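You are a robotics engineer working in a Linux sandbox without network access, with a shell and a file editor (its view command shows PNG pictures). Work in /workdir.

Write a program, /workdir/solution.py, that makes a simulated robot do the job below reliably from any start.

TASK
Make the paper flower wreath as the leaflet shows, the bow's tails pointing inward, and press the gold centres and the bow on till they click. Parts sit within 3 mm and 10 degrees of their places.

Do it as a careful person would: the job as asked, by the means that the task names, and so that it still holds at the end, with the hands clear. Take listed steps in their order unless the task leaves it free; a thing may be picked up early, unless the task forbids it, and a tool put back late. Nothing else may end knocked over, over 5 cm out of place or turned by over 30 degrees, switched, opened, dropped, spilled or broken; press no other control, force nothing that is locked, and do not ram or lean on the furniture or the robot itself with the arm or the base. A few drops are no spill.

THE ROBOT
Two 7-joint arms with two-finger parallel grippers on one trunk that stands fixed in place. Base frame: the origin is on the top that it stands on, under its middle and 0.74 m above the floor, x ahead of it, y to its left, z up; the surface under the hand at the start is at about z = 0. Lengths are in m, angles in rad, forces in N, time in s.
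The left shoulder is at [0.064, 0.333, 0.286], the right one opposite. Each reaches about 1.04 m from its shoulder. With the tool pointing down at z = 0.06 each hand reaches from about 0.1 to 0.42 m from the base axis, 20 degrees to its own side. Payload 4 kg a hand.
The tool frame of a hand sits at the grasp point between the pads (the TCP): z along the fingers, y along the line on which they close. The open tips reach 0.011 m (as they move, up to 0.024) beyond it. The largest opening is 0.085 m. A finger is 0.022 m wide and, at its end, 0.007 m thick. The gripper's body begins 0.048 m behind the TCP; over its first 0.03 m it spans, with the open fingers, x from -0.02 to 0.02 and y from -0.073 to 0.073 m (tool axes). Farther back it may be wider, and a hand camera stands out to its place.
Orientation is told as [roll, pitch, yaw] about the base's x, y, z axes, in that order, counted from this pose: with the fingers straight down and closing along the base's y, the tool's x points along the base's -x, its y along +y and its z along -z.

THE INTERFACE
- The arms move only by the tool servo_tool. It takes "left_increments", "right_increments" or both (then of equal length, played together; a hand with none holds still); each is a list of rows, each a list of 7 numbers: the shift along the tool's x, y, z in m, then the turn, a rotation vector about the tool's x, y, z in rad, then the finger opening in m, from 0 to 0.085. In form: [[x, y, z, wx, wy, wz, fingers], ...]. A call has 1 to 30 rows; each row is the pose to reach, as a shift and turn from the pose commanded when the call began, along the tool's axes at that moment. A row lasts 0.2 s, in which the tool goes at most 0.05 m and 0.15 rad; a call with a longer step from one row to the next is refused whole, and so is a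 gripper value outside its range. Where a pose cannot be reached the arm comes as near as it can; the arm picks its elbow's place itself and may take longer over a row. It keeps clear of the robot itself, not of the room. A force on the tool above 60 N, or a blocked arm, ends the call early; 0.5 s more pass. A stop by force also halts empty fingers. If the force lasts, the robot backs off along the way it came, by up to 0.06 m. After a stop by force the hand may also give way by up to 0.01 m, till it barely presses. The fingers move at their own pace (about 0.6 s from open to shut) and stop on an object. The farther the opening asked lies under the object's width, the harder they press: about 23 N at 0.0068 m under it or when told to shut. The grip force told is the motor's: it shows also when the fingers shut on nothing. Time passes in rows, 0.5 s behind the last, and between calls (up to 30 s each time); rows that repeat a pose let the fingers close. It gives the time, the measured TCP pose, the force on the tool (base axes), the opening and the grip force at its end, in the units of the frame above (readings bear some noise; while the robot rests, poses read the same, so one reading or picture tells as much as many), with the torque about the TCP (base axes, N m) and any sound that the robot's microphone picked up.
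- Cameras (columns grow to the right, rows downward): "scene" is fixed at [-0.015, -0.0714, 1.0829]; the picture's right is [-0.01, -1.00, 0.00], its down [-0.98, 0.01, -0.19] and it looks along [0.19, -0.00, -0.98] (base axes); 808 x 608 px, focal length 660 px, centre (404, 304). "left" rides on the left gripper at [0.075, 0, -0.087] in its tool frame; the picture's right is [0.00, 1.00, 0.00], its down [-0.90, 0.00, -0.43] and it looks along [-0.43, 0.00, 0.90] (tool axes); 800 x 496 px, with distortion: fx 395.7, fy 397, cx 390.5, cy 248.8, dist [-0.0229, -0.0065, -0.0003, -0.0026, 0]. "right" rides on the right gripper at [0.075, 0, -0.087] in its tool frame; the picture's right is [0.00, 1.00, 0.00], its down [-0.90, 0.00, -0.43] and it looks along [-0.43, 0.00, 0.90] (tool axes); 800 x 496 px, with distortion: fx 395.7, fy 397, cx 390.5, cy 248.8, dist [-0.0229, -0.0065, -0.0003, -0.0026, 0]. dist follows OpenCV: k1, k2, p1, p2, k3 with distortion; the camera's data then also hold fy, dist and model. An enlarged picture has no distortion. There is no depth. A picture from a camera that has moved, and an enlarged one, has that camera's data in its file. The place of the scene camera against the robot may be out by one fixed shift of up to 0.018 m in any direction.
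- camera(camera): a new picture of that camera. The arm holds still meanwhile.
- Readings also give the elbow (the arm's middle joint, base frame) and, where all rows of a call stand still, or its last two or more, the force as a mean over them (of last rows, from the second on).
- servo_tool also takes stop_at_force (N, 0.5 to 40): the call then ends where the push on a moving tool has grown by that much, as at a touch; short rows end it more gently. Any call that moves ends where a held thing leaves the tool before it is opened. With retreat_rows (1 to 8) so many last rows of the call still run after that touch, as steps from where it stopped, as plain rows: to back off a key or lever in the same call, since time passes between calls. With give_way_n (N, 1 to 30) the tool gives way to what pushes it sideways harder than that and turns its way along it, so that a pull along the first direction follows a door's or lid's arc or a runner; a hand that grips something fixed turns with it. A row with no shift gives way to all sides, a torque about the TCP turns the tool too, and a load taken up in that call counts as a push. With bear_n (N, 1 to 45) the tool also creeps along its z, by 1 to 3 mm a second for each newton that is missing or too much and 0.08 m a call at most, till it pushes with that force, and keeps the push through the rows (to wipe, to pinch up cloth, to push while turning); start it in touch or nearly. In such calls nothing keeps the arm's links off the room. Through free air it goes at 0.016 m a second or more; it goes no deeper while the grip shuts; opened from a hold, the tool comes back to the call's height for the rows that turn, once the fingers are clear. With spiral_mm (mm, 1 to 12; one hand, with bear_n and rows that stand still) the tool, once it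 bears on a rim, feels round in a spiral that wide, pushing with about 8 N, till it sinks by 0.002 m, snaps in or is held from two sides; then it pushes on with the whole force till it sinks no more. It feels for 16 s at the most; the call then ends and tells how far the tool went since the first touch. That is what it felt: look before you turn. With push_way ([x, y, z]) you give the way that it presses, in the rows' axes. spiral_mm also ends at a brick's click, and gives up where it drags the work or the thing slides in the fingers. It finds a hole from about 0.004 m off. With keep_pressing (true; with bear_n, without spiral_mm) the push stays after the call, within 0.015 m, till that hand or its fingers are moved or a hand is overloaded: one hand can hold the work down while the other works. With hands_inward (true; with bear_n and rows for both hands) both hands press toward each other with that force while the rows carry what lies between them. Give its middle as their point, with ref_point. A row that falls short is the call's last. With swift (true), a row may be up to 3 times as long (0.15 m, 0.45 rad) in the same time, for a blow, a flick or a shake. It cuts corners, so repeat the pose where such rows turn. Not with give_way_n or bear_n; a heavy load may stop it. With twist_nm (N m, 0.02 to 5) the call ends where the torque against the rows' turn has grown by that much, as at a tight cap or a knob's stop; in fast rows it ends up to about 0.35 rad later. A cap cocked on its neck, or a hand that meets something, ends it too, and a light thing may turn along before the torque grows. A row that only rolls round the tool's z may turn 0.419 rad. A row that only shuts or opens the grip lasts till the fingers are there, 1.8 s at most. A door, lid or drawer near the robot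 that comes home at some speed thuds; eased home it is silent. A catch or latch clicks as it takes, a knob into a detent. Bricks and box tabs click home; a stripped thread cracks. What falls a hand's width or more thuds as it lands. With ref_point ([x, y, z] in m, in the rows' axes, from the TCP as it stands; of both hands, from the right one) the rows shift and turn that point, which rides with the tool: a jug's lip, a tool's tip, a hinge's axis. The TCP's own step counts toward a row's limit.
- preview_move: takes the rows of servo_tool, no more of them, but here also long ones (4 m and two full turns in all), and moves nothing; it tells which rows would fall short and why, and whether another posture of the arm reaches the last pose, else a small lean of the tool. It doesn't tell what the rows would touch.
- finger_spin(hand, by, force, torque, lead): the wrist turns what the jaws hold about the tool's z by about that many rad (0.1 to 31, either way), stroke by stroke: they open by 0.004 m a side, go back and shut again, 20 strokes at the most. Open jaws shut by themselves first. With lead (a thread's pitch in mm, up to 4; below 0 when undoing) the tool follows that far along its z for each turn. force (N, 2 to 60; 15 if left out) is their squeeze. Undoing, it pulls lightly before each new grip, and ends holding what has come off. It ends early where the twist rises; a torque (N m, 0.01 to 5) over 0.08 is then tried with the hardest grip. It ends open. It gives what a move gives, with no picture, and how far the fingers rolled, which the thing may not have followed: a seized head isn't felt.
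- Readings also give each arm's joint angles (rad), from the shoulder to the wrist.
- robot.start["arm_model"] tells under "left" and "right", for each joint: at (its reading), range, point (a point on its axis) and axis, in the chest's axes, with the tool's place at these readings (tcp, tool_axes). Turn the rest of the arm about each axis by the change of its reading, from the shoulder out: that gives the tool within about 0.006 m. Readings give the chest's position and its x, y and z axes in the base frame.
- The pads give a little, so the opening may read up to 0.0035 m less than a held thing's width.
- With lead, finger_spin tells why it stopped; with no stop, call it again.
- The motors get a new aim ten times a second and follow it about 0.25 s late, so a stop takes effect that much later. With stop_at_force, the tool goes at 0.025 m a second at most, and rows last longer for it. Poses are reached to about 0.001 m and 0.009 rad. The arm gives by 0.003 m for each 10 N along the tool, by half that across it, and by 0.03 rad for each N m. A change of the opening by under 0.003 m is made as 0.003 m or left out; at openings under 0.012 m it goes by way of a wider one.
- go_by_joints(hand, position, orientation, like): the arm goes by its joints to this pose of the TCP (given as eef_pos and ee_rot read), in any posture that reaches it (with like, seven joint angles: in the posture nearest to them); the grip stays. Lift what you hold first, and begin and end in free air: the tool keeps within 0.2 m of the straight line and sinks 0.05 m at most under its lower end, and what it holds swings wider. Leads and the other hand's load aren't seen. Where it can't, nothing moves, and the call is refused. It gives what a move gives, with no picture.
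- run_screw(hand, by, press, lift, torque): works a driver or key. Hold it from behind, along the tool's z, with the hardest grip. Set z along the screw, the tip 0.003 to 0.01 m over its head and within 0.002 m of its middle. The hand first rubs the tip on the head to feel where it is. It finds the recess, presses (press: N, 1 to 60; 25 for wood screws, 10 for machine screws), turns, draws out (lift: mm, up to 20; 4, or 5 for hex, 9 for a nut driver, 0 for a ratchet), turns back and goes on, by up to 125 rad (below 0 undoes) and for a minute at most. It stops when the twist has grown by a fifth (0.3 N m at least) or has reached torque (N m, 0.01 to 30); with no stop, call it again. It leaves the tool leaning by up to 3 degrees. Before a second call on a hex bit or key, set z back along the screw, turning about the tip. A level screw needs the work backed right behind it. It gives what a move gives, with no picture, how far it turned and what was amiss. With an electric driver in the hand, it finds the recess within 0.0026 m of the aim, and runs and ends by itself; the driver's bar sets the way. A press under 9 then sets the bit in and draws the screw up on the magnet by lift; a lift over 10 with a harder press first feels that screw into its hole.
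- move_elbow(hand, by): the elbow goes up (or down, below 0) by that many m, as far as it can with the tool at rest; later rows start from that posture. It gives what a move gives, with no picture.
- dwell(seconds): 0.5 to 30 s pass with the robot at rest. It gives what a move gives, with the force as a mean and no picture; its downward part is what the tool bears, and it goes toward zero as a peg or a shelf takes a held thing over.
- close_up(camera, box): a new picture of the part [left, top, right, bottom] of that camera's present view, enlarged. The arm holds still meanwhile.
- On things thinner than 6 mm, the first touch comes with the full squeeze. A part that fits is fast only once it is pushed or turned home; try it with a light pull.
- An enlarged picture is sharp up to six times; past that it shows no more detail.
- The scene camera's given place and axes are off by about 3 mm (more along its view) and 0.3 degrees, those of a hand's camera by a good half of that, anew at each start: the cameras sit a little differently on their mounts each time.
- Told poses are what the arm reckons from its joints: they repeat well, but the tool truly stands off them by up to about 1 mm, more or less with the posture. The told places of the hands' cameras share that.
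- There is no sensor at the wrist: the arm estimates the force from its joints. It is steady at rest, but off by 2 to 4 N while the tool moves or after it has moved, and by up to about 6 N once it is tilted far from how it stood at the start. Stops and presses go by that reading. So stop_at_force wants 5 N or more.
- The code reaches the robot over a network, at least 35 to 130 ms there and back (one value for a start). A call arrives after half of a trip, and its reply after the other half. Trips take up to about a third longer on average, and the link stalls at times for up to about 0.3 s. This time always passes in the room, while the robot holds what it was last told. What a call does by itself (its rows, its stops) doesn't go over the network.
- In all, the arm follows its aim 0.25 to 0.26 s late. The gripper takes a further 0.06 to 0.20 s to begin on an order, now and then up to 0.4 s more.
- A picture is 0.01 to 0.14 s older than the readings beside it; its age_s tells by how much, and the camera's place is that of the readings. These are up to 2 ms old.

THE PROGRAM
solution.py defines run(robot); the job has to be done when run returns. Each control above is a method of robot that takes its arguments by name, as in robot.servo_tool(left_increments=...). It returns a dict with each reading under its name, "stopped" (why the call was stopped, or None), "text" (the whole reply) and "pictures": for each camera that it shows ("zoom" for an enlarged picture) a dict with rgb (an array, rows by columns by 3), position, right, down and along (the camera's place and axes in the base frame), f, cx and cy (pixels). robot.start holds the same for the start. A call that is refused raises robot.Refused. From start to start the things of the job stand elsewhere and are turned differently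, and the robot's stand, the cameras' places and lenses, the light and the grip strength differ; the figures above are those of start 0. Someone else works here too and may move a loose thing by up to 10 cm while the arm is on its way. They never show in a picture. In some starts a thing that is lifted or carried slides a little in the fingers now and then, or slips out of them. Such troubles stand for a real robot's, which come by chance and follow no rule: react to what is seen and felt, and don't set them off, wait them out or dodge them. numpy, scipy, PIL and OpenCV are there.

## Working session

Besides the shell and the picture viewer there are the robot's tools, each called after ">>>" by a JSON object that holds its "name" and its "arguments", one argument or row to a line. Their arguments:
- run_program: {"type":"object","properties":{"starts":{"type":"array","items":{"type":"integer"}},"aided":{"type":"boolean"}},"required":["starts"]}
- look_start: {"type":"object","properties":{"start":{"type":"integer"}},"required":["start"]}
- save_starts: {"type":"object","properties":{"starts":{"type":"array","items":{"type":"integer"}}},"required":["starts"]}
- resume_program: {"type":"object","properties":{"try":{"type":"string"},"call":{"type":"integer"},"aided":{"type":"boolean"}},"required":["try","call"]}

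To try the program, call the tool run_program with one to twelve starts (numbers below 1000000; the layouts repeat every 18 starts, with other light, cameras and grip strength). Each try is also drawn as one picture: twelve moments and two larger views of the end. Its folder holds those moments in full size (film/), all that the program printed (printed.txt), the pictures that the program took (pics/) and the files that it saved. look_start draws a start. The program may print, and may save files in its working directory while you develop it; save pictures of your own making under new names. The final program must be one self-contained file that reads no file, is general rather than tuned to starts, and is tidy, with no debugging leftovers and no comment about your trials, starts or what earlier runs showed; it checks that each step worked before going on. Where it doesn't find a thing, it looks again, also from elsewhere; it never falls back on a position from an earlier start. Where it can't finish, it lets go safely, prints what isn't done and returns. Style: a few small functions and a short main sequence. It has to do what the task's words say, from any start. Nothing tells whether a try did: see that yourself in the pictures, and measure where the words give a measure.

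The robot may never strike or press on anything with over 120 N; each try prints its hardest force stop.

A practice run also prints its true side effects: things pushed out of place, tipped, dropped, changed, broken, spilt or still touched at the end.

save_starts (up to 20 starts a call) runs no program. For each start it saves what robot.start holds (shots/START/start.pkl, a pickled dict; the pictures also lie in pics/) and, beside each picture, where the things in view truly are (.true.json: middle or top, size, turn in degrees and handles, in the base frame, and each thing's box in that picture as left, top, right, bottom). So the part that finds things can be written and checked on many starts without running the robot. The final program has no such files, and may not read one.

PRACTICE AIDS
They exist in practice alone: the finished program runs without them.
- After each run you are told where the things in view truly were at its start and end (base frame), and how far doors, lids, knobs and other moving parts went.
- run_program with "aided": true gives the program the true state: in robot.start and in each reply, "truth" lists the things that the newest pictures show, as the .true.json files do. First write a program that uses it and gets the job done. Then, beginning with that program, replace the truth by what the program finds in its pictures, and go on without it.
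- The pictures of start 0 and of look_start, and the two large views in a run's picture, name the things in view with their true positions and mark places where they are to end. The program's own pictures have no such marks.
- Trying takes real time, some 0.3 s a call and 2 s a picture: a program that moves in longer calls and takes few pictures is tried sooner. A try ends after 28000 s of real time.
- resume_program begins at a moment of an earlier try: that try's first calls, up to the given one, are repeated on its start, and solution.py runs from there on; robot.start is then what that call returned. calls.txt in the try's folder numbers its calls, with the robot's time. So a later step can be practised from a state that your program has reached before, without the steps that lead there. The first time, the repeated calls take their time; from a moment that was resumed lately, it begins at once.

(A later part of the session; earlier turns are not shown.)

```bash
cd /workdir; ls runs/003_start1 runs/003_start1/*/; cat runs/003_start1/calls.txt | cut -c1-300; tail -n +2 runs/003_start1/printed.txt | cut -c1-400 | head -50
```

```text
runs/003_start1:
calls.txt
film
film.png
pics
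printed.txt
solution.py

runs/003_start1/film/:
00_0s.png
01_0s.png
02_6s.png
03_6s.png
04_6s.png
05_6s.png
06_11s.png
07_11s.png
08_17s.png
09_17s.png
10_21s.png
11_21s.png

runs/003_start1/pics/:
000_left.json
000_left.png
000_right.json
000_right.png
000_scene.json
000_scene.png
004_scene.json
004_scene.png
005_zoom.json
005_zoom.png
006_zoom.json
006_zoom.png
007_zoom.json
007_zoom.png
008_zoom.json
008_zoom.png
009_zoom.json
009_zoom.png
011_left.json
011_left.png
012_zoom.json
012_zoom.png
014_left.json
014_left.png
015_zoom.json
015_zoom.png
018_left.json
018_left.png
019_zoom.json
019_zoom.png
021_left.json
021_left.png
022_zoom.json
022_zoom.png
024_left.json
024_left.png
025_zoom.json
025_zoom.png
029_right.json
029_right.png
030_zoom.json
030_zoom.png
032_right.json
032_right.png
033_zoom.json
033_zoom.png
035_right.json
035_right.png
036_zoom.json
036_zoom.png
1 3.1 s servo_tool
2 5.6 s servo_tool
3 5.7 s camera
4 5.8 s close_up
5 6.0 s close_up
6 6.1 s close_up
7 6.2 s close_up
8 6.3 s close_up
9 7.4 s servo_tool
10 7.5 s camera
11 7.6 s close_up
12 9.4 s servo_tool
13 9.5 s camera
14 9.6 s close_up
15 11.0 s servo_tool
16 11.1 s camera
17 11.2 s close_up
18 12.1 s servo_tool
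19 12.2 s camera
20 12.3 s close_up
21 13.2 s servo_tool
22 13.3 s camera
23 13.4 s close_up
24 14.5 s servo_tool
25 16.7 s servo_tool
26 16.8 s camera
27 16.9 s close_up
28 18.3 s servo_tool
29 18.4 s camera
30 18.5 s close_up
31 20.3 s servo_tool
32 20.4 s camera
33 20.5 s close_up
[{'name': 'wreath ring', 'centre': [0.32, -0.12, 0.012], 'size': [0.19, 0.19, 0.024], 'yaw': -90.0, 'tilt': 0, 'foot_top_z': [0.0, 0.025]}, {'name': 'leaf rosette', 'centre': [0.131, -0.085, 0.005], 'size': [0.057, 0.051, 0.009], 'yaw': 100.0, 'tilt': 0, 'foot_top_z': [0.0, 0.009]}, {'name': 'large white flower', 'centre': [0.075, -0.217, 0.004], 'size': [0.048, 0.045, 0.008], 'yaw': -104.0, 'tilt
left cmd [0.35 0.45 0.33] got [0.37, 0.3792, 0.3223] [0.016, -0.007, -0.004] F [-2.0, 0.2, 1.3] w 0.085 0.1 stopped in row 8 (left hand): the arm was blocked; the commanded pose is now the measured one t 3.1
time_s: 3.1
left_eef_pos: [0.37, 0.3792, 0.3223]
left_ee_rot: [0.016, -0.007, -0.004]
left_contact_force: [-2.0, 0.2, 1.3]
left_ft_torque: [-0.03, -0.32, -0.09]
left_grip_width: 0.085
left_grasp_force: 0.1
left_joint angles: [-1.388, 0.192, -1.424, 1.77, 0.211, 1.342, 3.063]
left_elbow: [0.063, 0.4051, 0.7]
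right_eef_pos: [0.4621, -0.2864, 0.2752]
right_ee_rot: [0.0, 0.0, 0.0]
right_contact_force: [-0.1, 0.0, -0.3]
right_ft_torque: [-0.05, -0.06, 0.02]
right_grip_width: 0.085
right_grasp_force: 0.2
right_joint angles: [-0.737, 0.698, -1.487, 1.632, 0.7, 1.47, 2.332]
right_elbow: [0.2501, -0.5169, 0.6121]
left joints allow a turn about the tool's z of: [1.047, -6.283]
the left upper arm leant on something, up to 37 N
chest position: [0.0, -0.0, 0.2859]
chest axes: [[1.0, 0.0001, 0.0001], [-0.0001, 1.0, 0.0001], [-0.0001, -0.0001, 1.0]]
hardest press of base, trunk or arm so far: 31 N
stops so far: 1
stopped in row 8 (left hand): the arm was blocked; the commanded pose is now the measured one
dict_keys([])
right cmd [ 0.35 -0.55  0.33] got [0.3495, -0.5502, 0.3295] [0.002, 0.0, 0.0] F [1.0, 1.1, -1.2] w 0.085 0.1 None t 5.6
taken
4.04 times; it has an f, cx and cy of its own
{'position': array([-0.0269,  0.0539,  1.0453]), 'right': array([-0.3804, -0.9248,  0.    ]), 'down': array([-0.875 ,  0.3599, -0.3237]), 'along': array([ 0.2994, -0.1231, -0.9462]), 'f': 3051.6, 'cx': 945.4, 'cy': 1228.2, 'age_s': 0.031, 'rgb': (608, 808, 3)}
left cmd [ 0.38 -0.02  0.25] got [0.3718, 0.3515, 0.3188] [0.043, -0.032, 0.002] F [-0.6, 0.6, 2.1] w 0.085 0.0 stopped in row 3 (left hand): the arm was blocked (upper arm on something outside); the commanded pose is now the measured one t 7.4
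left cmd [ 0.38 -0.22  0.25] got [0.3728, 0.1516, 0.3101] [0.042, -0.028, 0.002] F [-0.9, 0.8, 1.3] w 0.085 0.0 None t 9.4
left cmd [ 0.37 -0.12  0.12] got [0.3517, 0.1981, 0.2587] [0.045, 0.101, 0.004] F [0.2, 1.2, 2.1] w 0.085 0.1 stopped in row 4 (left hand): the arm was blocked (upper arm on something outside); the commanded pose is now the measured one t 11.0
left cmd [0.301 0.056 0.06 ] got [0.3492, 0.1982, 0.2577] [0.047, 0.105, -0.007] F [-0.7, -0.3, 0.9] w 0.085 0.1 stopped in row 2 (left hand): the arm was blocked (upper arm on something outside); the commanded pose is now the measured one t 12.1
left cmd [0.332 0.19  0.06 ] got [0.3482, 0.198, 0.2587] [0.047, 0.105, -0.02] F [-1.0, 0.2, 0.6] w 0.085 0.1 stopped in row 2 (left hand): the arm was blocked (upper arm on something outside); the commanded pose is now the measured one t 13.2
left cmd [0.3  0.3  0.25] got [0.3451, 0.2092, 0.2864] [0.056, 0.098, -0.036] F [-0.3, 0.2, 0.8] w 0.085 0.0 stopped in row 3 (left hand): the arm was blocked; the commanded pose is now the measured one t 14.5
right cmd [ 0.334 -0.485  0.06 ] got [0.3333, -0.4839, 0.0592] [0.002, 0.0, 0.0] F [0.3, -0.3, -0.1] w 0.085 0.1 None t 16.7
right cmd [ 0.3  -0.37  0.06] got [0.2999, -0.3697, 0.059] [-0.002, -0.001, 0.0] F [1.1, -0.3, 0.2] w 0.085 0.0 None t 18.3
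right cmd [ 0.464 -0.419  0.06 ] got [0.4639, -0.4188, 0.0589] [0.002, 0.002, 0.0] F [0.5, -0.3, -0.3] w 0.085 0.0 None t 20.3
```

View /workdir/runs/003_start1/film.png

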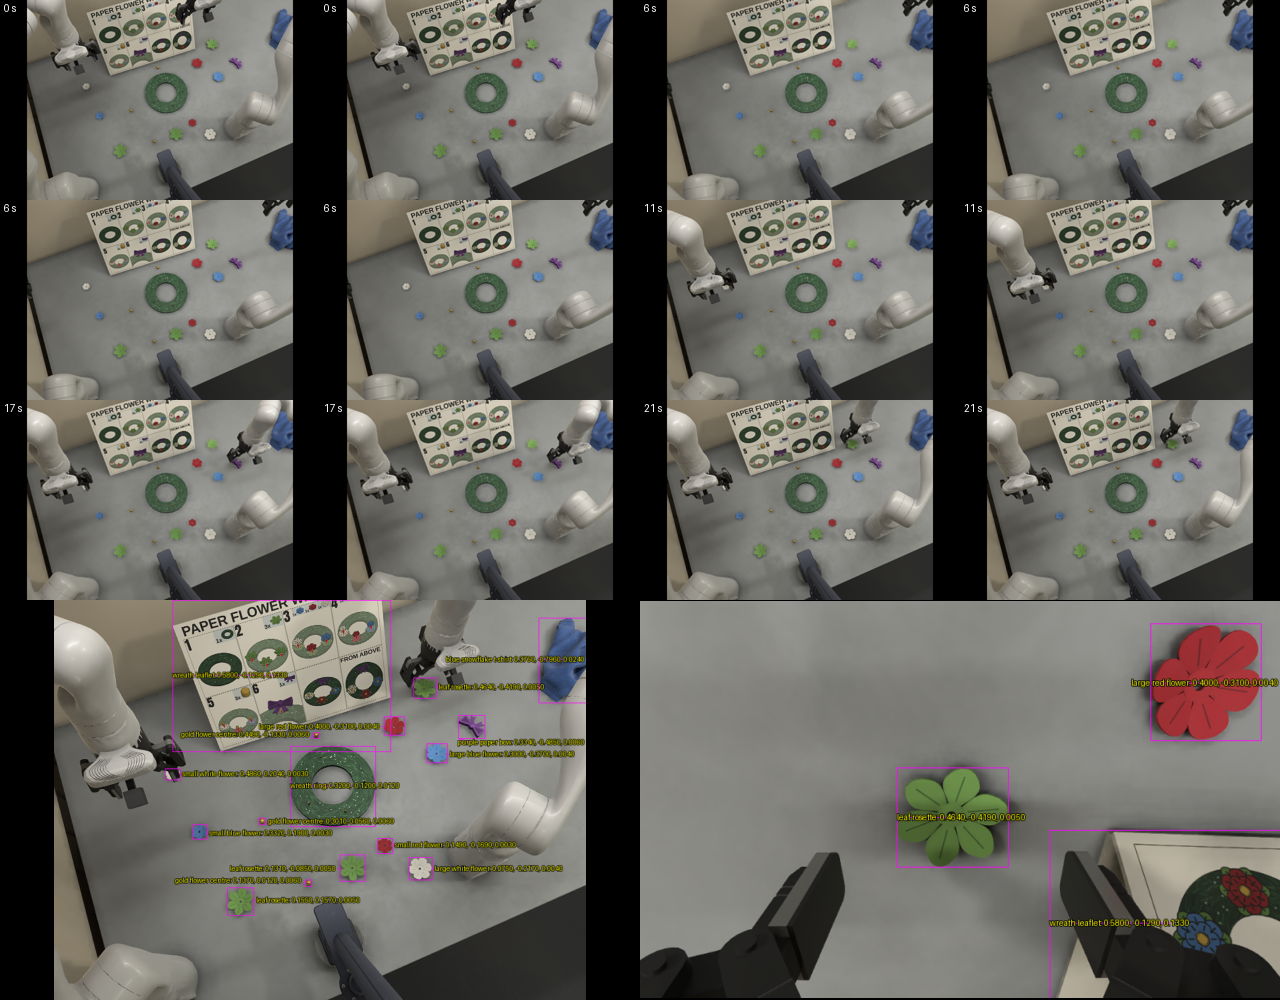

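```bash
cd /workdir/runs/003_start1/pics; python3 -c "
import cv2,numpy as np
def sheet(fs,out,cols=2):
    ims=[cv2.imread(f) for f in fs]
    H=max(i.shape[0] for i in ims);W=max(i.shape[1] for i in ims)
    ims=[cv2.copyMakeBorder(i,0,H-i.shape[0],0,W-i.shape[1],0) for i in ims]
    while len(ims)%cols: ims.append(ims[0]*0)
    cv2.imwrite(out,np.vstack([np.hstack(ims[i:i+cols]) for i in range(0,len(ims),cols)]))
sheet(['005_zoom.png','006_zoom.png','007_zoom.png','008_zoom.png'],'/workdir/v/a.png')
sheet(['009_zoom.png','030_zoom.png','033_zoom.png','036_zoom.png'],'/workdir/v/b.png')
"
```

```text
(no output)
```

View /workdir/v/a.png

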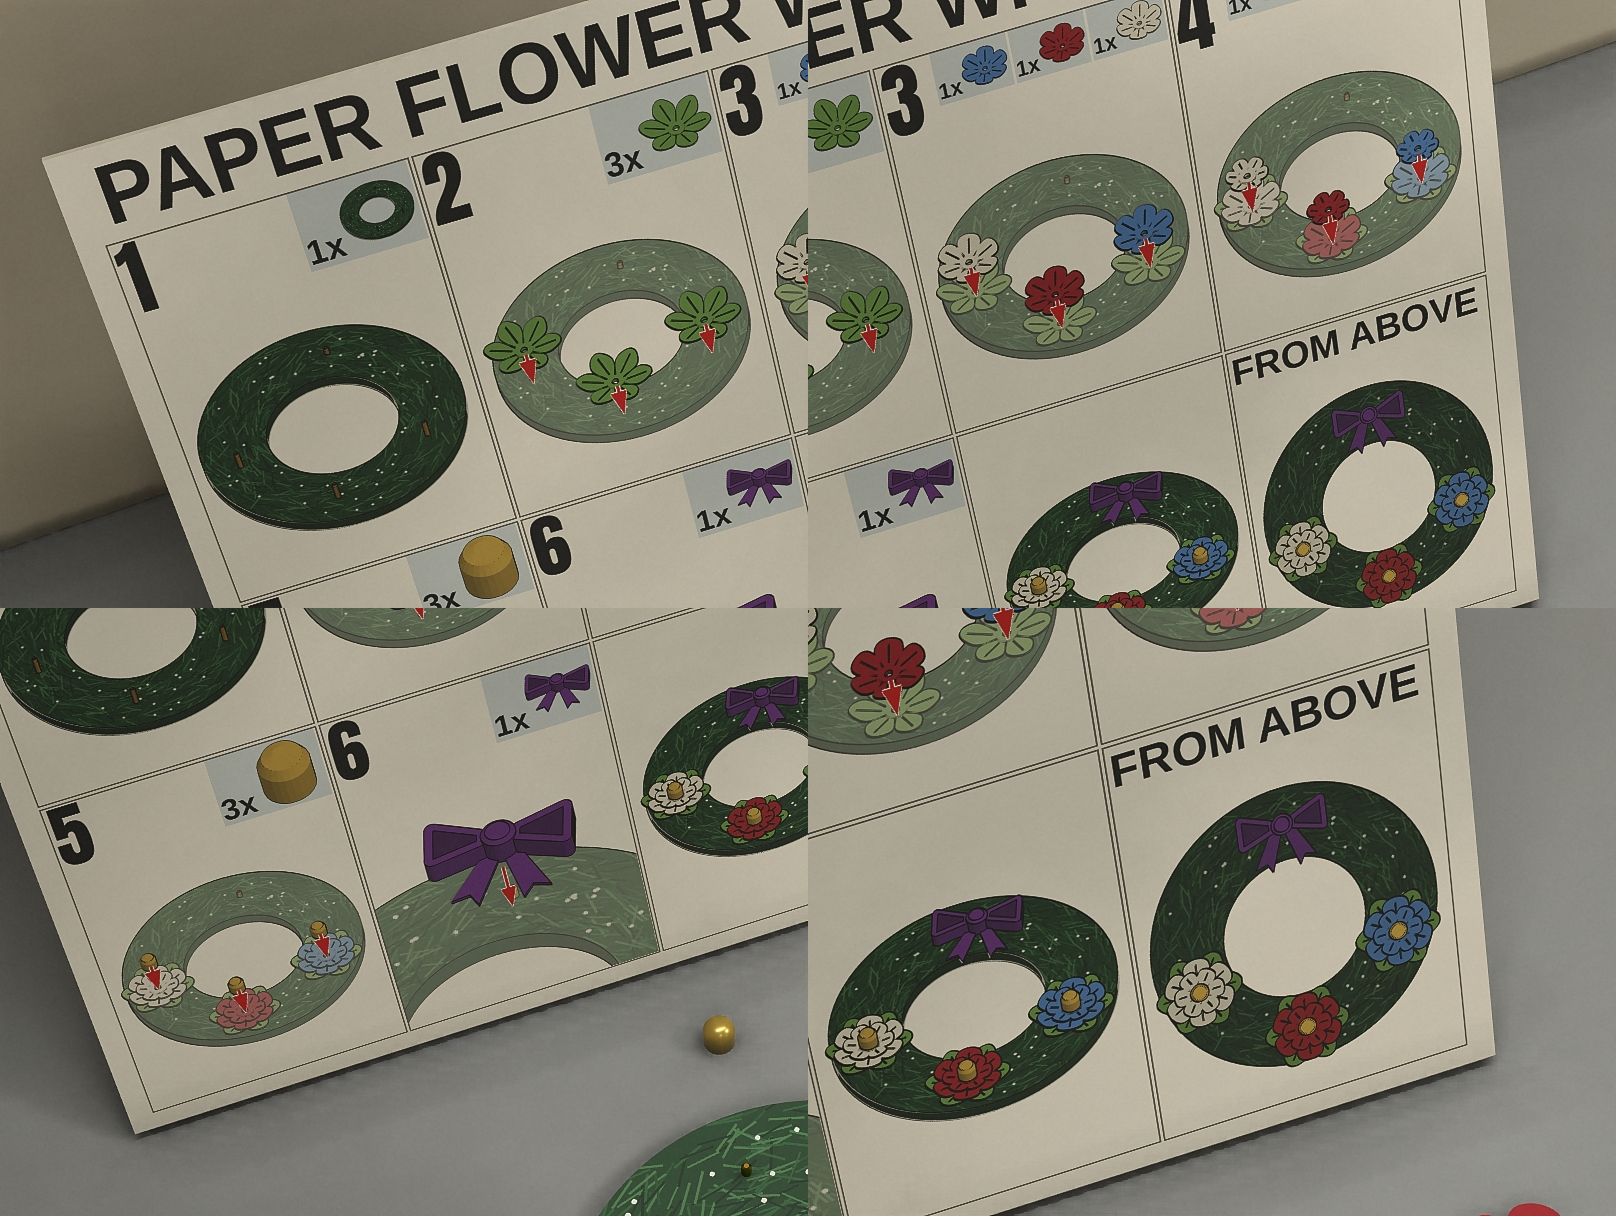

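View /workdir/v/b.png

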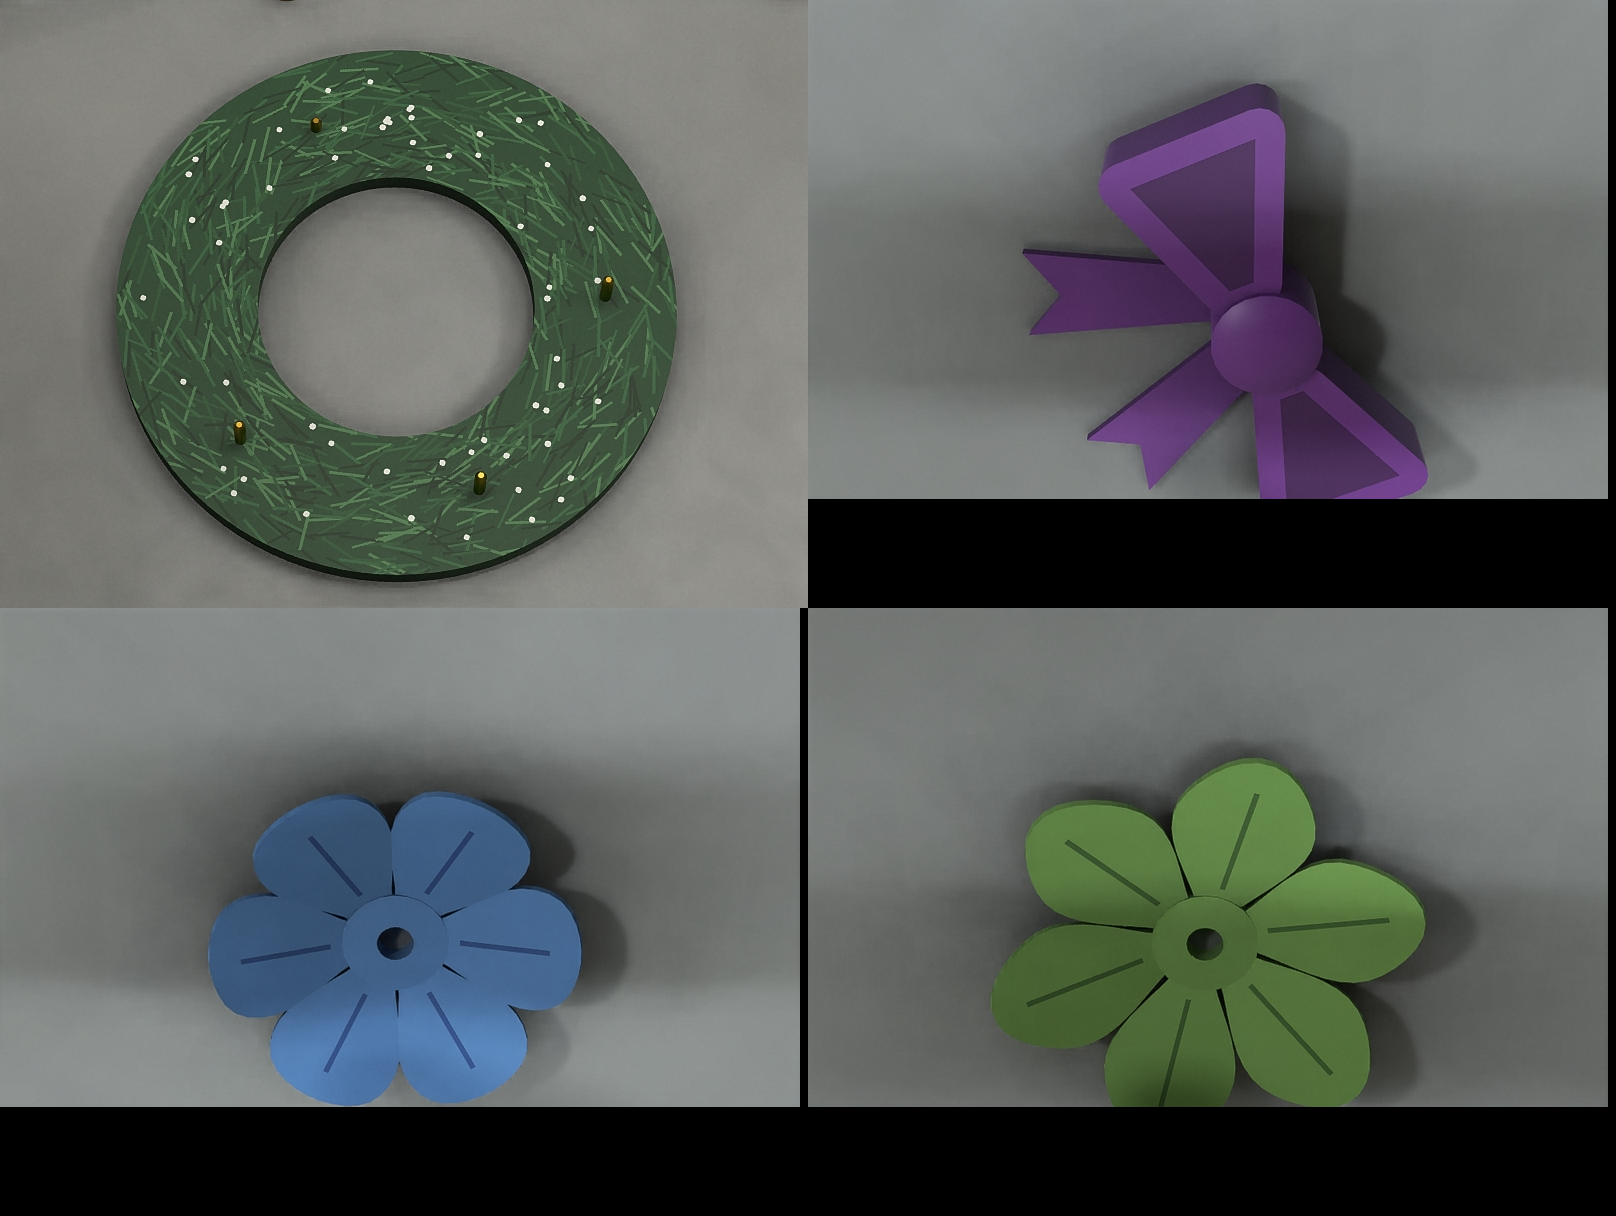

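```bash
cd /workdir; cat > util.py <<'EOF'
import cv2,numpy as np,json,pickle
def sheet(fs,out,cols=2,scale=1):
    ims=[cv2.imread(f) if isinstance(f,str) else f for f in fs]
    if scale!=1: ims=[cv2.resize(i,None,fx=scale,fy=scale,interpolation=cv2.INTER_AREA) for i in ims]
    H=max(i.shape[0] for i in ims);W=max(i.shape[1] for i in ims)
    ims=[cv2.copyMakeBorder(i,0,H-i.shape[0],0,W-i.shape[1],0) for i in ims]
    while len(ims)%cols: ims.append(ims[0]*0)
    cv2.imwrite(out,np.vstack([np.hstack(ims[i:i+cols]) for i in range(0,len(ims),cols)]))
def load(path):
    path=path.replace('.png','').replace('.json','')
    c=json.load(open(path+'.json'))
    for k in ('position','right','down','along','dist'):
        if k in c: c[k]=np.array(c[k],float)
    c['rgb']=cv2.imread(path+'.png')[...,::-1].copy()
    return c
def start(i): return pickle.load(open(f'/workdir/shots/{i}/start.pkl','rb'))
def truth(i):
    T={}
    for c in ('scene','left','right'):
        for t in json.load(open(f'/workdir/shots/{i}/pics/000_{c}.true.json'))['things']:
            T[(t['name'],tuple(t['centre']))]=t
    return list(T.values())
EOF
python3 -c "
from util import *
ims=[]
for i in range(18):
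    c=start(i)['pictures']['scene']
    X,Y=np.meshgrid(np.arange(0.95,-0.3,-0.004),np.arange(0.85,-0.65,-0.004),indexing='ij')
    d=np.stack([X,Y,0*X],-1)-c['position']; z=d@c['along']
    u=c['cx']+c['f']*(d@c['right'])/z; v=c['cy']+c['f']*(d@c['down'])/z
    im=cv2.remap(c['rgb'][...,::-1].copy(),u.astype('f4'),v.astype('f4'),cv2.INTER_LINEAR)
    for y in (0.4,0.5,0.6,0.7):
        cv2.line(im,(int((0.85-y)/0.004),0),(int((0.85-y)/0.004),400),(0,255,255) if y==0.5 else (0,128,128),1)
    for x in (0,0.7,0.8): cv2.line(im,(0,int((0.95-x)/0.004)),(400,int((0.95-x)/0.004)),(255,255,0),1)
    cv2.putText(im,str(i),(340,30),0,0.7,(0,0,255),2)
    ims.append(im)
sheet(ims,'v/a.png',5)
"
```

```text
(no output)
```

View /workdir/v/a.png

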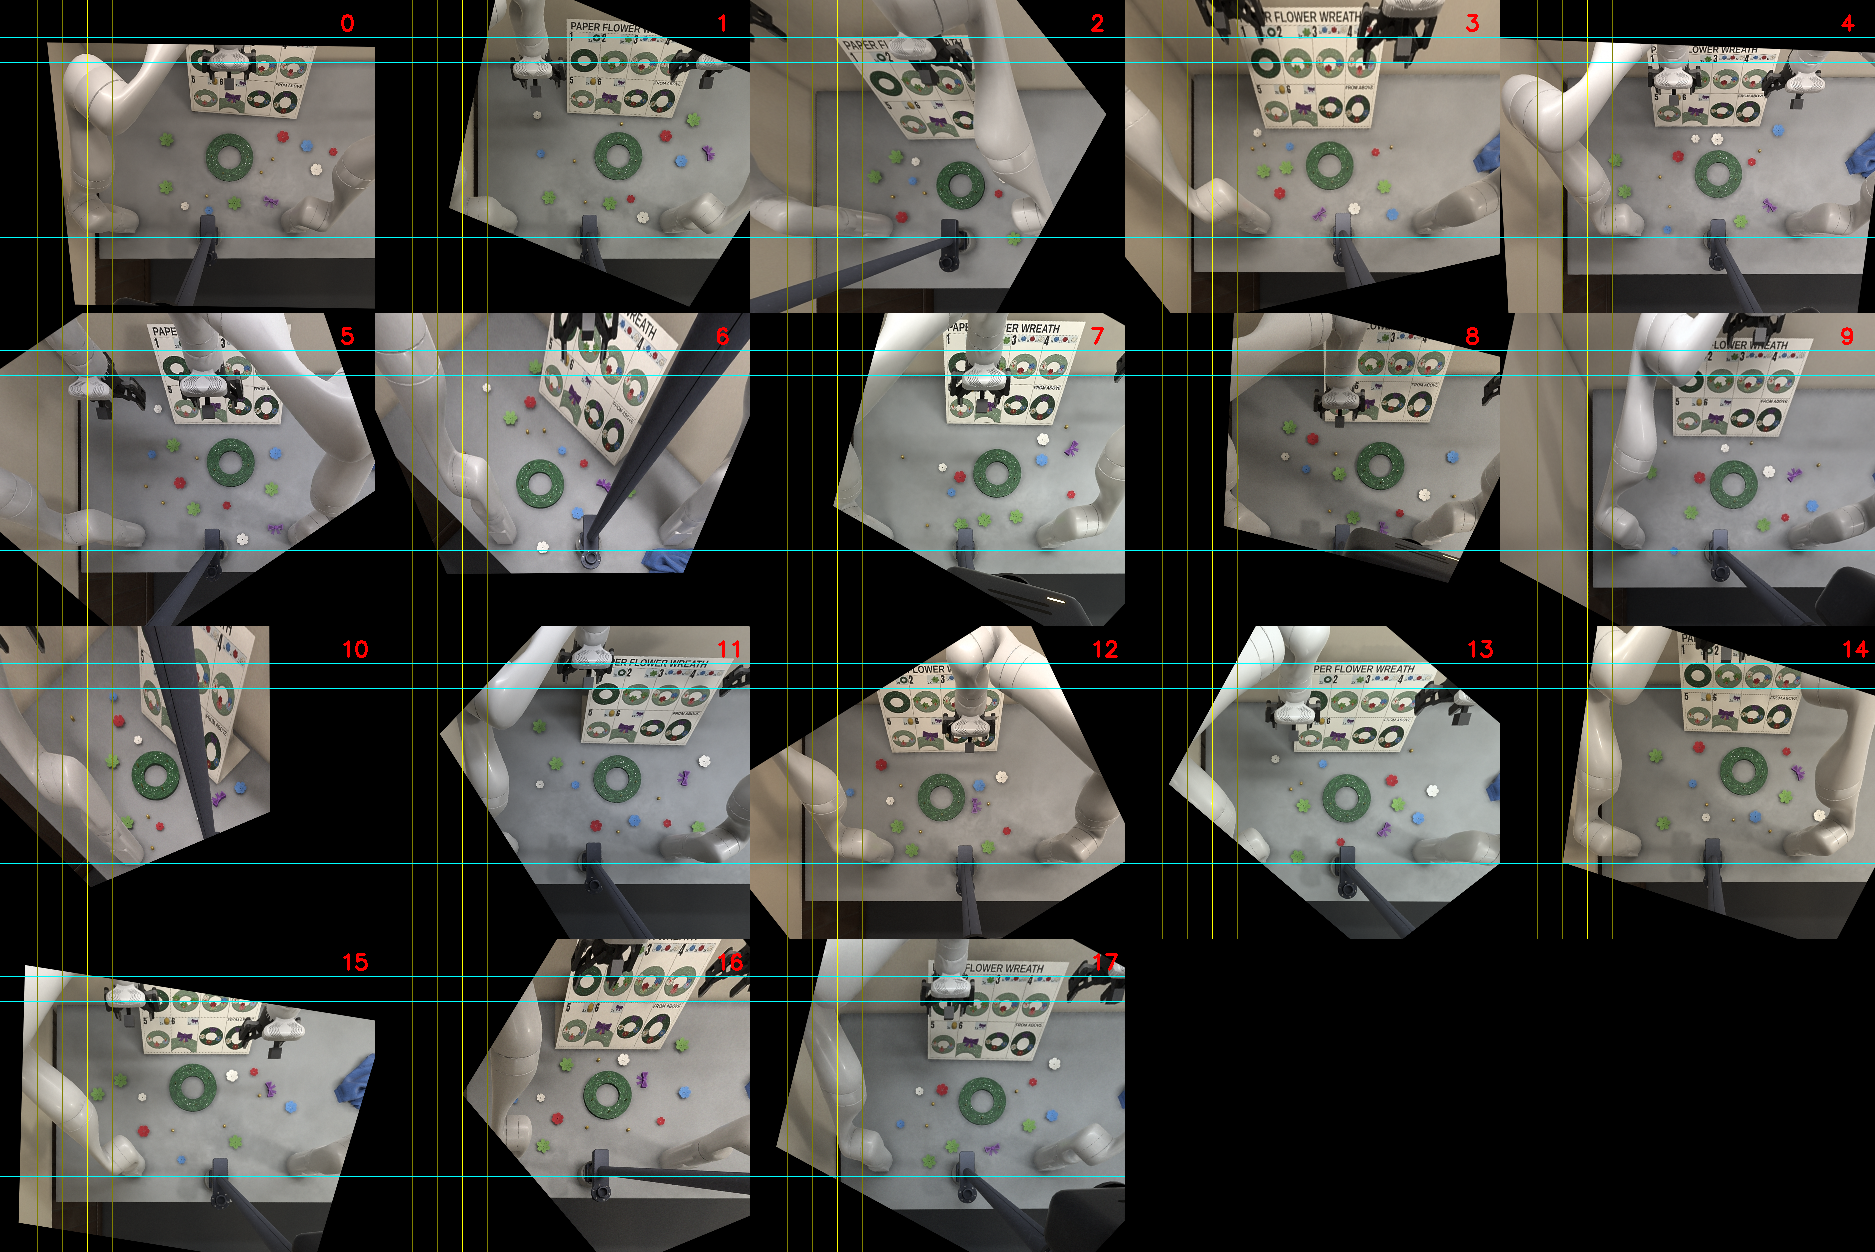

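```bash
cd /workdir; python3 -c "
from util import *
np.set_printoptions(precision=3,suppress=True,linewidth=200)
from scipy.spatial.transform import Rotation as Rot
def fk(m,q):
    R=np.eye(3);t=np.zeros(3);P=[];A=[]
    for i in range(7):
        p=np.array(m['point'][i]);a=np.array(m['axis'][i]);a=a/np.linalg.norm(a)
        P.append(R@p+t);A.append(R@a)
        Ri=Rot.from_rotvec(a*(q[i]-m['at'][i])).as_matrix()
        t=t+R@(p-Ri@p);R=R@Ri
    return np.array(P),np.array(A),R@np.array(m['tcp'])+t,R@np.array(m['tool_axes']).T
s=start(0)
for side in ('left','right'):
    P,A,t,R=fk(s['arm_model'][side],np.zeros(7)); print(P+[0,0,.2857]);print(A);print(t+[0,0,.2857]);print(R)
for i in range(18):
    s=start(i); print(i,s['left_joint angles'],s['left_elbow'],s['right_joint angles'],s['right_elbow'])
    for t in truth(i):
        c=t['centre'];dl=np.hypot(c[0]-.06,c[1]-.33);dr=np.hypot(c[0]-.06,c[1]+.33)
        if 'shirt' in t['name'] or 'leaflet' in t['name']: continue
        if 'ring' in t['name']: print('    ring',round(dl,3),round(dr,3)); continue
        okl=.26<dl<.70; okr=.26<dr<.70
        if not(okl or okr) or (c[0]<0.1 and not (okl and c[1]>0 or okr and c[1]<0)): print('      ',t['name'],c[:2],round(dl,3),round(dr,3),'NONE' if not(okl or okr) else '')
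"
```

```text
[[0.06  0.33  0.157]
 [0.06  0.335 0.286]
 [0.06  0.342 0.496]
 [0.06  0.335 0.706]
 [0.06  0.329 0.915]
 [0.06  0.329 1.021]
 [0.06  0.329 1.188]]
[[ 0.  0. -1.]
 [-0.  1.  0.]
 [ 0. -0.  1.]
 [ 0.  1.  0.]
 [ 0. -0.  1.]
 [ 0.  1.  0.]
 [ 0. -0.  1.]]
[0.06  0.329 1.33 ]
[[-1. -0.  0.]
 [ 0. -1. -0.]
 [ 0. -0.  1.]]
[[ 0.06  -0.33   0.157]
 [ 0.06  -0.335  0.286]
 [ 0.06  -0.342  0.496]
 [ 0.06  -0.335  0.706]
 [ 0.06  -0.329  0.915]
 [ 0.06  -0.329  1.021]
 [ 0.06  -0.329  1.188]]
[[ 0.  0.  1.]
 [-0.  1.  0.]
 [-0. -0. -1.]
 [-0.  1. -0.]
 [-0. -0. -1.]
 [-0.  1.  0.]
 [-0.  0. -1.]]
[ 0.06  -0.329  1.33 ]
[[-1. -0.  0.]
 [ 0. -1. -0.]
 [ 0. -0.  1.]]
0 [0.881, 0.644, 0.173, 0.942, -0.103, 1.562, 2.4] [0.226, 0.1379, 0.6221] [-0.337, 0.459, 0.403, 1.478, -0.183, 1.241, -2.379] [0.2358, -0.3979, 0.6619]
    ring 0.481 0.357
       large white flower [0.265, -0.426] 0.783 0.226 NONE
1 [-0.037, 0.347, -0.665, 1.576, 0.22, 1.293, 2.48] [0.199, 0.3421, 0.683] [-0.737, 0.698, -1.487, 1.632, 0.7, 1.47, 2.332] [0.249, -0.5171, 0.6121]
    ring 0.52 0.334
       large white flower [0.075, -0.217] 0.547 0.114 
       large blue flower [0.3, -0.37] 0.74 0.243 NONE
2 [0.515, 0.646, 1.19, 1.379, -0.595, 1.503, -2.505] [0.2889, 0.211, 0.6178] [0.187, 0.428, -0.506, 1.531, 0.213, 1.241, 2.417] [0.2302, -0.3039, 0.6702]
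    ring 0.359 0.377
       leaf rosette [0.009, -0.203] 0.535 0.137 
       large red flower [0.095, 0.245] 0.092 0.576 
       leaf rosette [0.257, 0.352] 0.198 0.71 NONE
3 [-0.557, 0.632, -1.152, 1.513, 0.581, 1.375, 2.501] [0.262, 0.466, 0.6291] [0.45, 0.199, -0.269, 1.525, 0.052, 1.422, 2.423] [0.1359, -0.3, 0.6987]
    ring 0.36 0.441
       large blue flower [0.092, -0.201] 0.532 0.133 
       purple paper bow [0.087, 0.084] 0.247 0.415 
4 [-0.073, 0.346, -0.733, 1.501, 0.232, 1.382, 2.468] [0.1979, 0.3469, 0.6831] [-0.152, 0.323, -0.771, 1.564, 0.23, 1.349, 2.499] [0.187, -0.357, 0.6859]
    ring 0.398 0.376
       leaf rosette [0.072, -0.102] 0.432 0.228 
       leaf rosette [0.193, 0.362] 0.137 0.705 NONE
       small blue flower [0.04, 0.192] 0.139 0.522 
5 [-0.257, 0.232, -0.703, 1.74, 0.159, 1.227, 2.653] [0.1481, 0.3601, 0.696] [0.607, 0.267, -0.161, 1.435, 0.042, 1.443, 2.372] [0.153, -0.2718, 0.6921]
    ring 0.483 0.395
       large white flower [0.041, -0.104] 0.434 0.227 
       purple paper bow [0.08, -0.236] 0.566 0.096 
6 [0.209, 0.18, 0.75, 1.606, -0.124, 1.405, -2.59] [0.1389, 0.3199, 0.699] [0.88, 0.447, 0.012, 1.342, -0.005, 1.353, 2.272] [0.18, -0.193, 0.6651]
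    ring 0.237 0.554
       large white flower [-0.001, 0.179] 0.163 0.513 
7 [0.904, 0.405, 0.084, 1.267, -0.033, 1.473, 2.318] [0.167, 0.203, 0.6718] [0.159, 0.466, 0.805, 1.522, -0.344, 1.3, -2.456] [0.2521, -0.3062, 0.66]
    ring 0.523 0.321
       small red flower [0.225, -0.423] 0.771 0.189 NONE
8 [0.717, 0.37, -0.079, 1.588, 0.031, 1.183, 2.339] [0.178, 0.234, 0.678] [0.127, 0.216, 0.604, 1.78, -0.133, 1.185, -2.625] [0.1542, -0.3251, 0.696]
    ring 0.556 0.321
       gold flower centre [0.209, -0.451] 0.795 0.192 NONE
       purple paper bow [0.075, -0.17] 0.5 0.161 
9 [0.6, 0.787, -0.155, 0.6, 0.113, 1.758, 2.45] [0.309, 0.166, 0.5829] [0.321, 0.143, 0.806, 1.688, -0.106, 1.354, -2.637] [0.1241, -0.3159, 0.7019]
    ring 0.452 0.334
       large blue flower [0.184, -0.382] 0.723 0.134 NONE
       small blue flower [0.006, 0.168] 0.171 0.501 
10 [0.161, 0.279, 0.665, 1.724, -0.185, 1.199, -2.587] [0.1801, 0.317, 0.689] [0.946, 0.461, 0.082, 1.152, -0.038, 1.529, 2.271] [0.174, -0.1812, 0.663]
    ring 0.324 0.644
       gold flower centre [0.079, 0.248] 0.084 0.578 
11 [0.293, 0.62, -0.407, 1.073, 0.23, 1.492, 2.492] [0.2929, 0.2658, 0.6299] [0.559, 0.511, 1.11, 1.513, -0.461, 1.401, -2.562] [0.243, -0.2258, 0.6501]
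    ring 0.521 0.35
       leaf rosette [0.137, -0.439] 0.773 0.133 NONE
12 [0.124, 0.449, 0.927, 1.384, -0.356, 1.48, -2.358] [0.2472, 0.3151, 0.6631] [0.78, 0.367, -0.024, 1.468, 0.009, 1.307, 2.339] [0.1711, -0.2282, 0.6789]
    ring 0.322 0.475
       leaf rosette [0.065, 0.211] 0.119 0.541 
       leaf rosette [0.078, -0.095] 0.425 0.236 
13 [-0.559, 0.438, -1.272, 1.705, 0.431, 1.319, 2.344] [0.2009, 0.43, 0.669] [-0.188, 0.304, -0.799, 1.515, 0.216, 1.414, 2.519] [0.1779, -0.3599, 0.6888]
    ring 0.408 0.374
       large white flower [0.301, -0.36] 0.731 0.243 NONE
       leaf rosette [0.037, 0.174] 0.158 0.505 
14 [0.583, 0.761, -0.155, 0.695, 0.108, 1.691, 2.459] [0.305, 0.176, 0.5909] [0.661, 0.606, 1.332, 1.695, -0.604, 1.333, -2.36] [0.2589, -0.188, 0.6278]
    ring 0.542 0.357
       large white flower [0.176, -0.428] 0.767 0.152 NONE
15 [-0.661, 0.496, -1.194, 1.58, 0.468, 1.388, 2.562] [0.2079, 0.457, 0.659] [0.482, 0.23, -0.255, 1.553, 0.059, 1.367, 2.398] [0.147, -0.2911, 0.696]
    ring 0.389 0.525
       small blue flower [0.08, 0.139] 0.192 0.469 
16 [-0.007, 0.4, -0.75, 1.44, 0.271, 1.405, 2.395] [0.2199, 0.3381, 0.6748] [-0.457, 0.475, -0.937, 1.604, 0.398, 1.265, 2.592] [0.2251, -0.4201, 0.6619]
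    ring 0.477 0.368
17 [0.232, 0.433, -0.489, 1.45, 0.206, 1.309, 2.405] [0.2308, 0.2959, 0.669] [-0.789, 0.6, -1.485, 1.536, 0.6, 1.55, 2.447] [0.216, -0.5031, 0.637]
    ring 0.47 0.343
       leaf rosette [0.053, 0.137] 0.193 0.467 
       large blue flower [0.234, -0.358] 0.71 0.176 NONE
       purple paper bow [0.096, -0.119] 0.45 0.214 
```

```bash
cd /workdir; cat > lib1.py <<'EOF'
import numpy as np, cv2
from scipy.spatial.transform import Rotation as Rot
np.set_printoptions(precision=4,suppress=True,linewidth=200)
R0=np.diag([-1.,1,-1])
def down(yaw=0,pitch=0,roll=0): return Rot.from_euler('xyz',[roll,pitch,yaw]).as_matrix()@R0
def wrap(a,p=2*np.pi): return (a+p/2)%p-p/2
class Kin:
    def __init__(s,start,side):
        m=start['arm_model'][side]
        s.at=np.array(m['at']); s.lim=np.array(m['range']); o=np.array(start['chest position'])
        s.pt=np.array(m['point'])+o; a=np.array(m['axis']); s.ax=a/np.linalg.norm(a,axis=1,keepdims=True)
        s.tcp=np.array(m['tcp'])+o; s.tool=np.array(m['tool_axes']).T
    def fk(s,q):
        q=np.atleast_2d(q); n=len(q); R=np.tile(np.eye(3),(n,1,1)); t=np.zeros((n,3)); P=[];A=[]
        for i in range(7):
            P.append(R@s.pt[i]+t); A.append(R@s.ax[i])
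            R=R@Rot.from_rotvec((q[:,i]-s.at[i])[:,None]*s.ax[i]).as_matrix()
            t=P[-1]-R@s.pt[i]
        return np.stack(P,1),np.stack(A,1),R@s.tcp+t,R@s.tool
    def ik(s,p,R,j3=0.,seed=None):
        p=np.atleast_2d(p); R=R.reshape(-1,3,3); n=len(p)
        if seed is None:
            w=p-0.3095*R[:,:,2]-[*s.pt[0,:2],s.pt[1,2]]
            d=np.clip(np.linalg.norm(w,axis=1),0.2,0.733); a,b=0.4208,0.3143
            q=np.zeros((n,7)); q[:,0]=np.arctan2(w[:,1],w[:,0])*np.sign(s.ax[0,2])
            q[:,1]=np.arctan2(np.hypot(w[:,0],w[:,1]),w[:,2])-np.arccos((a*a+d*d-b*b)/(2*a*d))
            q[:,3]=np.arccos((d*d-a*a-b*b)/(2*a*b)); q[:,5]=np.pi-q[:,1]-q[:,3]
            _,A,_,T=s.fk(q)
            q[:,6]=np.arctan2((np.cross(T[:,:,0],R[:,:,0])*A[:,6]).sum(1),(T[:,:,0]*R[:,:,0]).sum(1))
        else: q=np.atleast_2d(seed).copy()
        q[:,2]=j3; free=[0,1,3,4,5,6]
        for _ in range(25):
            P,A,t,T=s.fk(q)
            e=np.hstack([p-t,0.3*Rot.from_matrix(R@T.transpose(0,2,1)).as_rotvec()])
            J=np.concatenate([np.cross(A,t[:,None]-P),0.3*A],2)[:,free]
            dq=np.linalg.solve(J@J.transpose(0,2,1)+1e-5*np.eye(6),J@e[...,None])[...,0]
            q[:,free]+=dq/np.maximum(1,np.abs(dq).max(1,keepdims=True)/0.4)
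        q=wrap(q)
        ok=(np.linalg.norm(e,axis=1)<5e-4)&(q>s.lim[:,0]).all(1)&(q<s.lim[:,1]).all(1)
        return q,ok
class Arm:
    def __init__(s,robot,side):
        s.robot=robot; s.side=side; s.k=Kin(robot.start,side) if 'arm_model' in robot.start else None
        s.take(robot.start); s.g=min(0.085,robot.start[side+'_grip_width'])
    def take(s,r):
        s.last=r; s.p=np.array(r[s.side+'_eef_pos']); a=r[s.side+'_ee_rot']; s.R=down(a[2],a[1],a[0])
    def log(s,r,tag):
        print(tag,s.side,'cmd',s.p.round(4),'got',r[s.side+'_eef_pos'],r[s.side+'_ee_rot'],'F',r[s.side+'_contact_force'],'w',r[s.side+'_grip_width'],r[s.side+'_grasp_force'],'q',r[s.side+'_joint angles'],r['stopped'],'t',r['time_s'])
    def jump(s,p,R,j3=0.):
        q,ok=s.k.ik(np.array(p),R,j3); print('ik',q[0],ok)
        e=Rot.from_matrix(R@R0).as_euler('xyz')
        try: r=s.robot.go_by_joints(hand=s.side,position=[float(x) for x in p],orientation=[float(x) for x in e],like=[float(x) for x in q[0]])
        except s.robot.Refused as ex: print('REFUSED',ex); return None
        s.p=np.array(p,float); s.R=R; s.last=r; s.log(r,'jump'); return r
    def go(s,p=None,R=None,g=None,step=0.04,turn=0.13,hold=1,**kw):
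        p=s.p if p is None else np.array(p,float); R=s.R if R is None else R; g=s.g if g is None else g
        while True:
            d=s.R.T@(p-s.p); w=Rot.from_matrix(s.R.T@R).as_rotvec()
            n=max(1,int(np.ceil(max(np.linalg.norm(d)/step,np.linalg.norm(w)/turn))))
            m=min(n,30-hold)
            rows=[[*(d*k/n),*(w*k/n),g] for k in range(1,m+1)]
            rows+=[rows[-1]]*hold
            r=s.robot.servo_tool(**{s.side+'_increments':[[float(x) for x in q] for q in rows]},**kw)
            s.p=s.p+s.R@(d*m/n); s.R=s.R@Rot.from_rotvec(w*m/n).as_matrix(); s.g=g; s.last=r
            s.log(r,'go')
            if r['stopped']: s.take(r)
            if m==n or r['stopped']: return r
    def shot(s): return s.robot.camera(camera=s.side)['pictures'][s.side]
    def zoom(s,c,P,half):
        u,v=project(c,P); z=(np.array(P)-c['position'])@c['along']; h=max(half*c['f']/z,42)
        return s.robot.close_up(camera=s.side,box=[int(u-h*1.6),int(v-h),int(u+h*1.6),int(v+h)])['pictures']['zoom']
def project(c,P):
    d=np.array(P)-c['position']; z=d@c['along']
    return np.array([c['cx']+c['f']*(d@c['right'])/z,c['cy']+c.get('fy',c['f'])*(d@c['down'])/z])
EOF
cat > e2.py <<'EOF'
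def run(robot):
    L=Arm(robot,'left'); R=Arm(robot,'right')
    r=R.jump([0.33,-0.2,0.2],down(-0.5)); print(r['text'])
    R.jump([0.36,-0.28,0.13],down(-0.1,-0.6))
    c=R.shot(); R.zoom(c,[0.5,-0.29,0.06],0.06)
    R.jump([0.40,-0.28,0.08],down(-0.1,-0.9))
    c=R.shot(); R.zoom(c,[0.5,-0.29,0.06],0.06)
    R.jump([0.33,-0.2,0.2],down(-0.5))
    # ring
    for yaw in (-0.5,-1.57,-2.6):
        R.jump([0.32,-0.12,0.16],down(yaw)); c=R.shot(); R.zoom(c,[0.32,-0.12,0.01],0.1)
    R.jump([0.30,-0.185,0.09],down(-0.5)); c=R.shot(); R.zoom(c,[0.296,-0.186,0.018],0.01)
    R.go([0.30,-0.185,0.045]); c=R.shot(); R.zoom(c,[0.296,-0.186,0.018],0.01)
    R.go([0.30,-0.185,0.1])
    R.jump([0.39,-0.12,0.045],down(-0.5)); c=R.shot(); R.zoom(c,[0.39,-0.12,0.014],0.01)
    R.go([0.39,-0.12,0.1])
    R.jump([0.301,0.056,0.08],down(-0.3)); c=R.shot(); R.zoom(c,[0.301,0.056,0.006],0.01)
    R.go([0.301,0.056,0.025]); c=R.shot(); R.zoom(c,[0.301,0.056,0.006],0.01)
    robot.camera(camera='scene'); robot.close_up(camera='scene',box=[200,150,500,400])
    R.go([0.301,0.056,0.1])
    R.jump([0.3,-0.05,0.15],down(-2.8,-0.9)); c=R.shot()
    R.jump([0.3,-0.05,0.3],down(-2.8,-1.4)); c=R.shot()
    R.jump([0.3,-0.05,0.3],down(-0.3,-1.7)); c=R.shot()
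    R.jump([0.3,-0.05,0.3],down(1.57,-1.5)); c=R.shot()
    L.jump([0.33,0.2,0.25],down(0.9)); 
    robot.camera(camera='scene')
    c=R.shot()
EOF
cat lib1.py e2.py > solution.py
```

```text
(no output)
```

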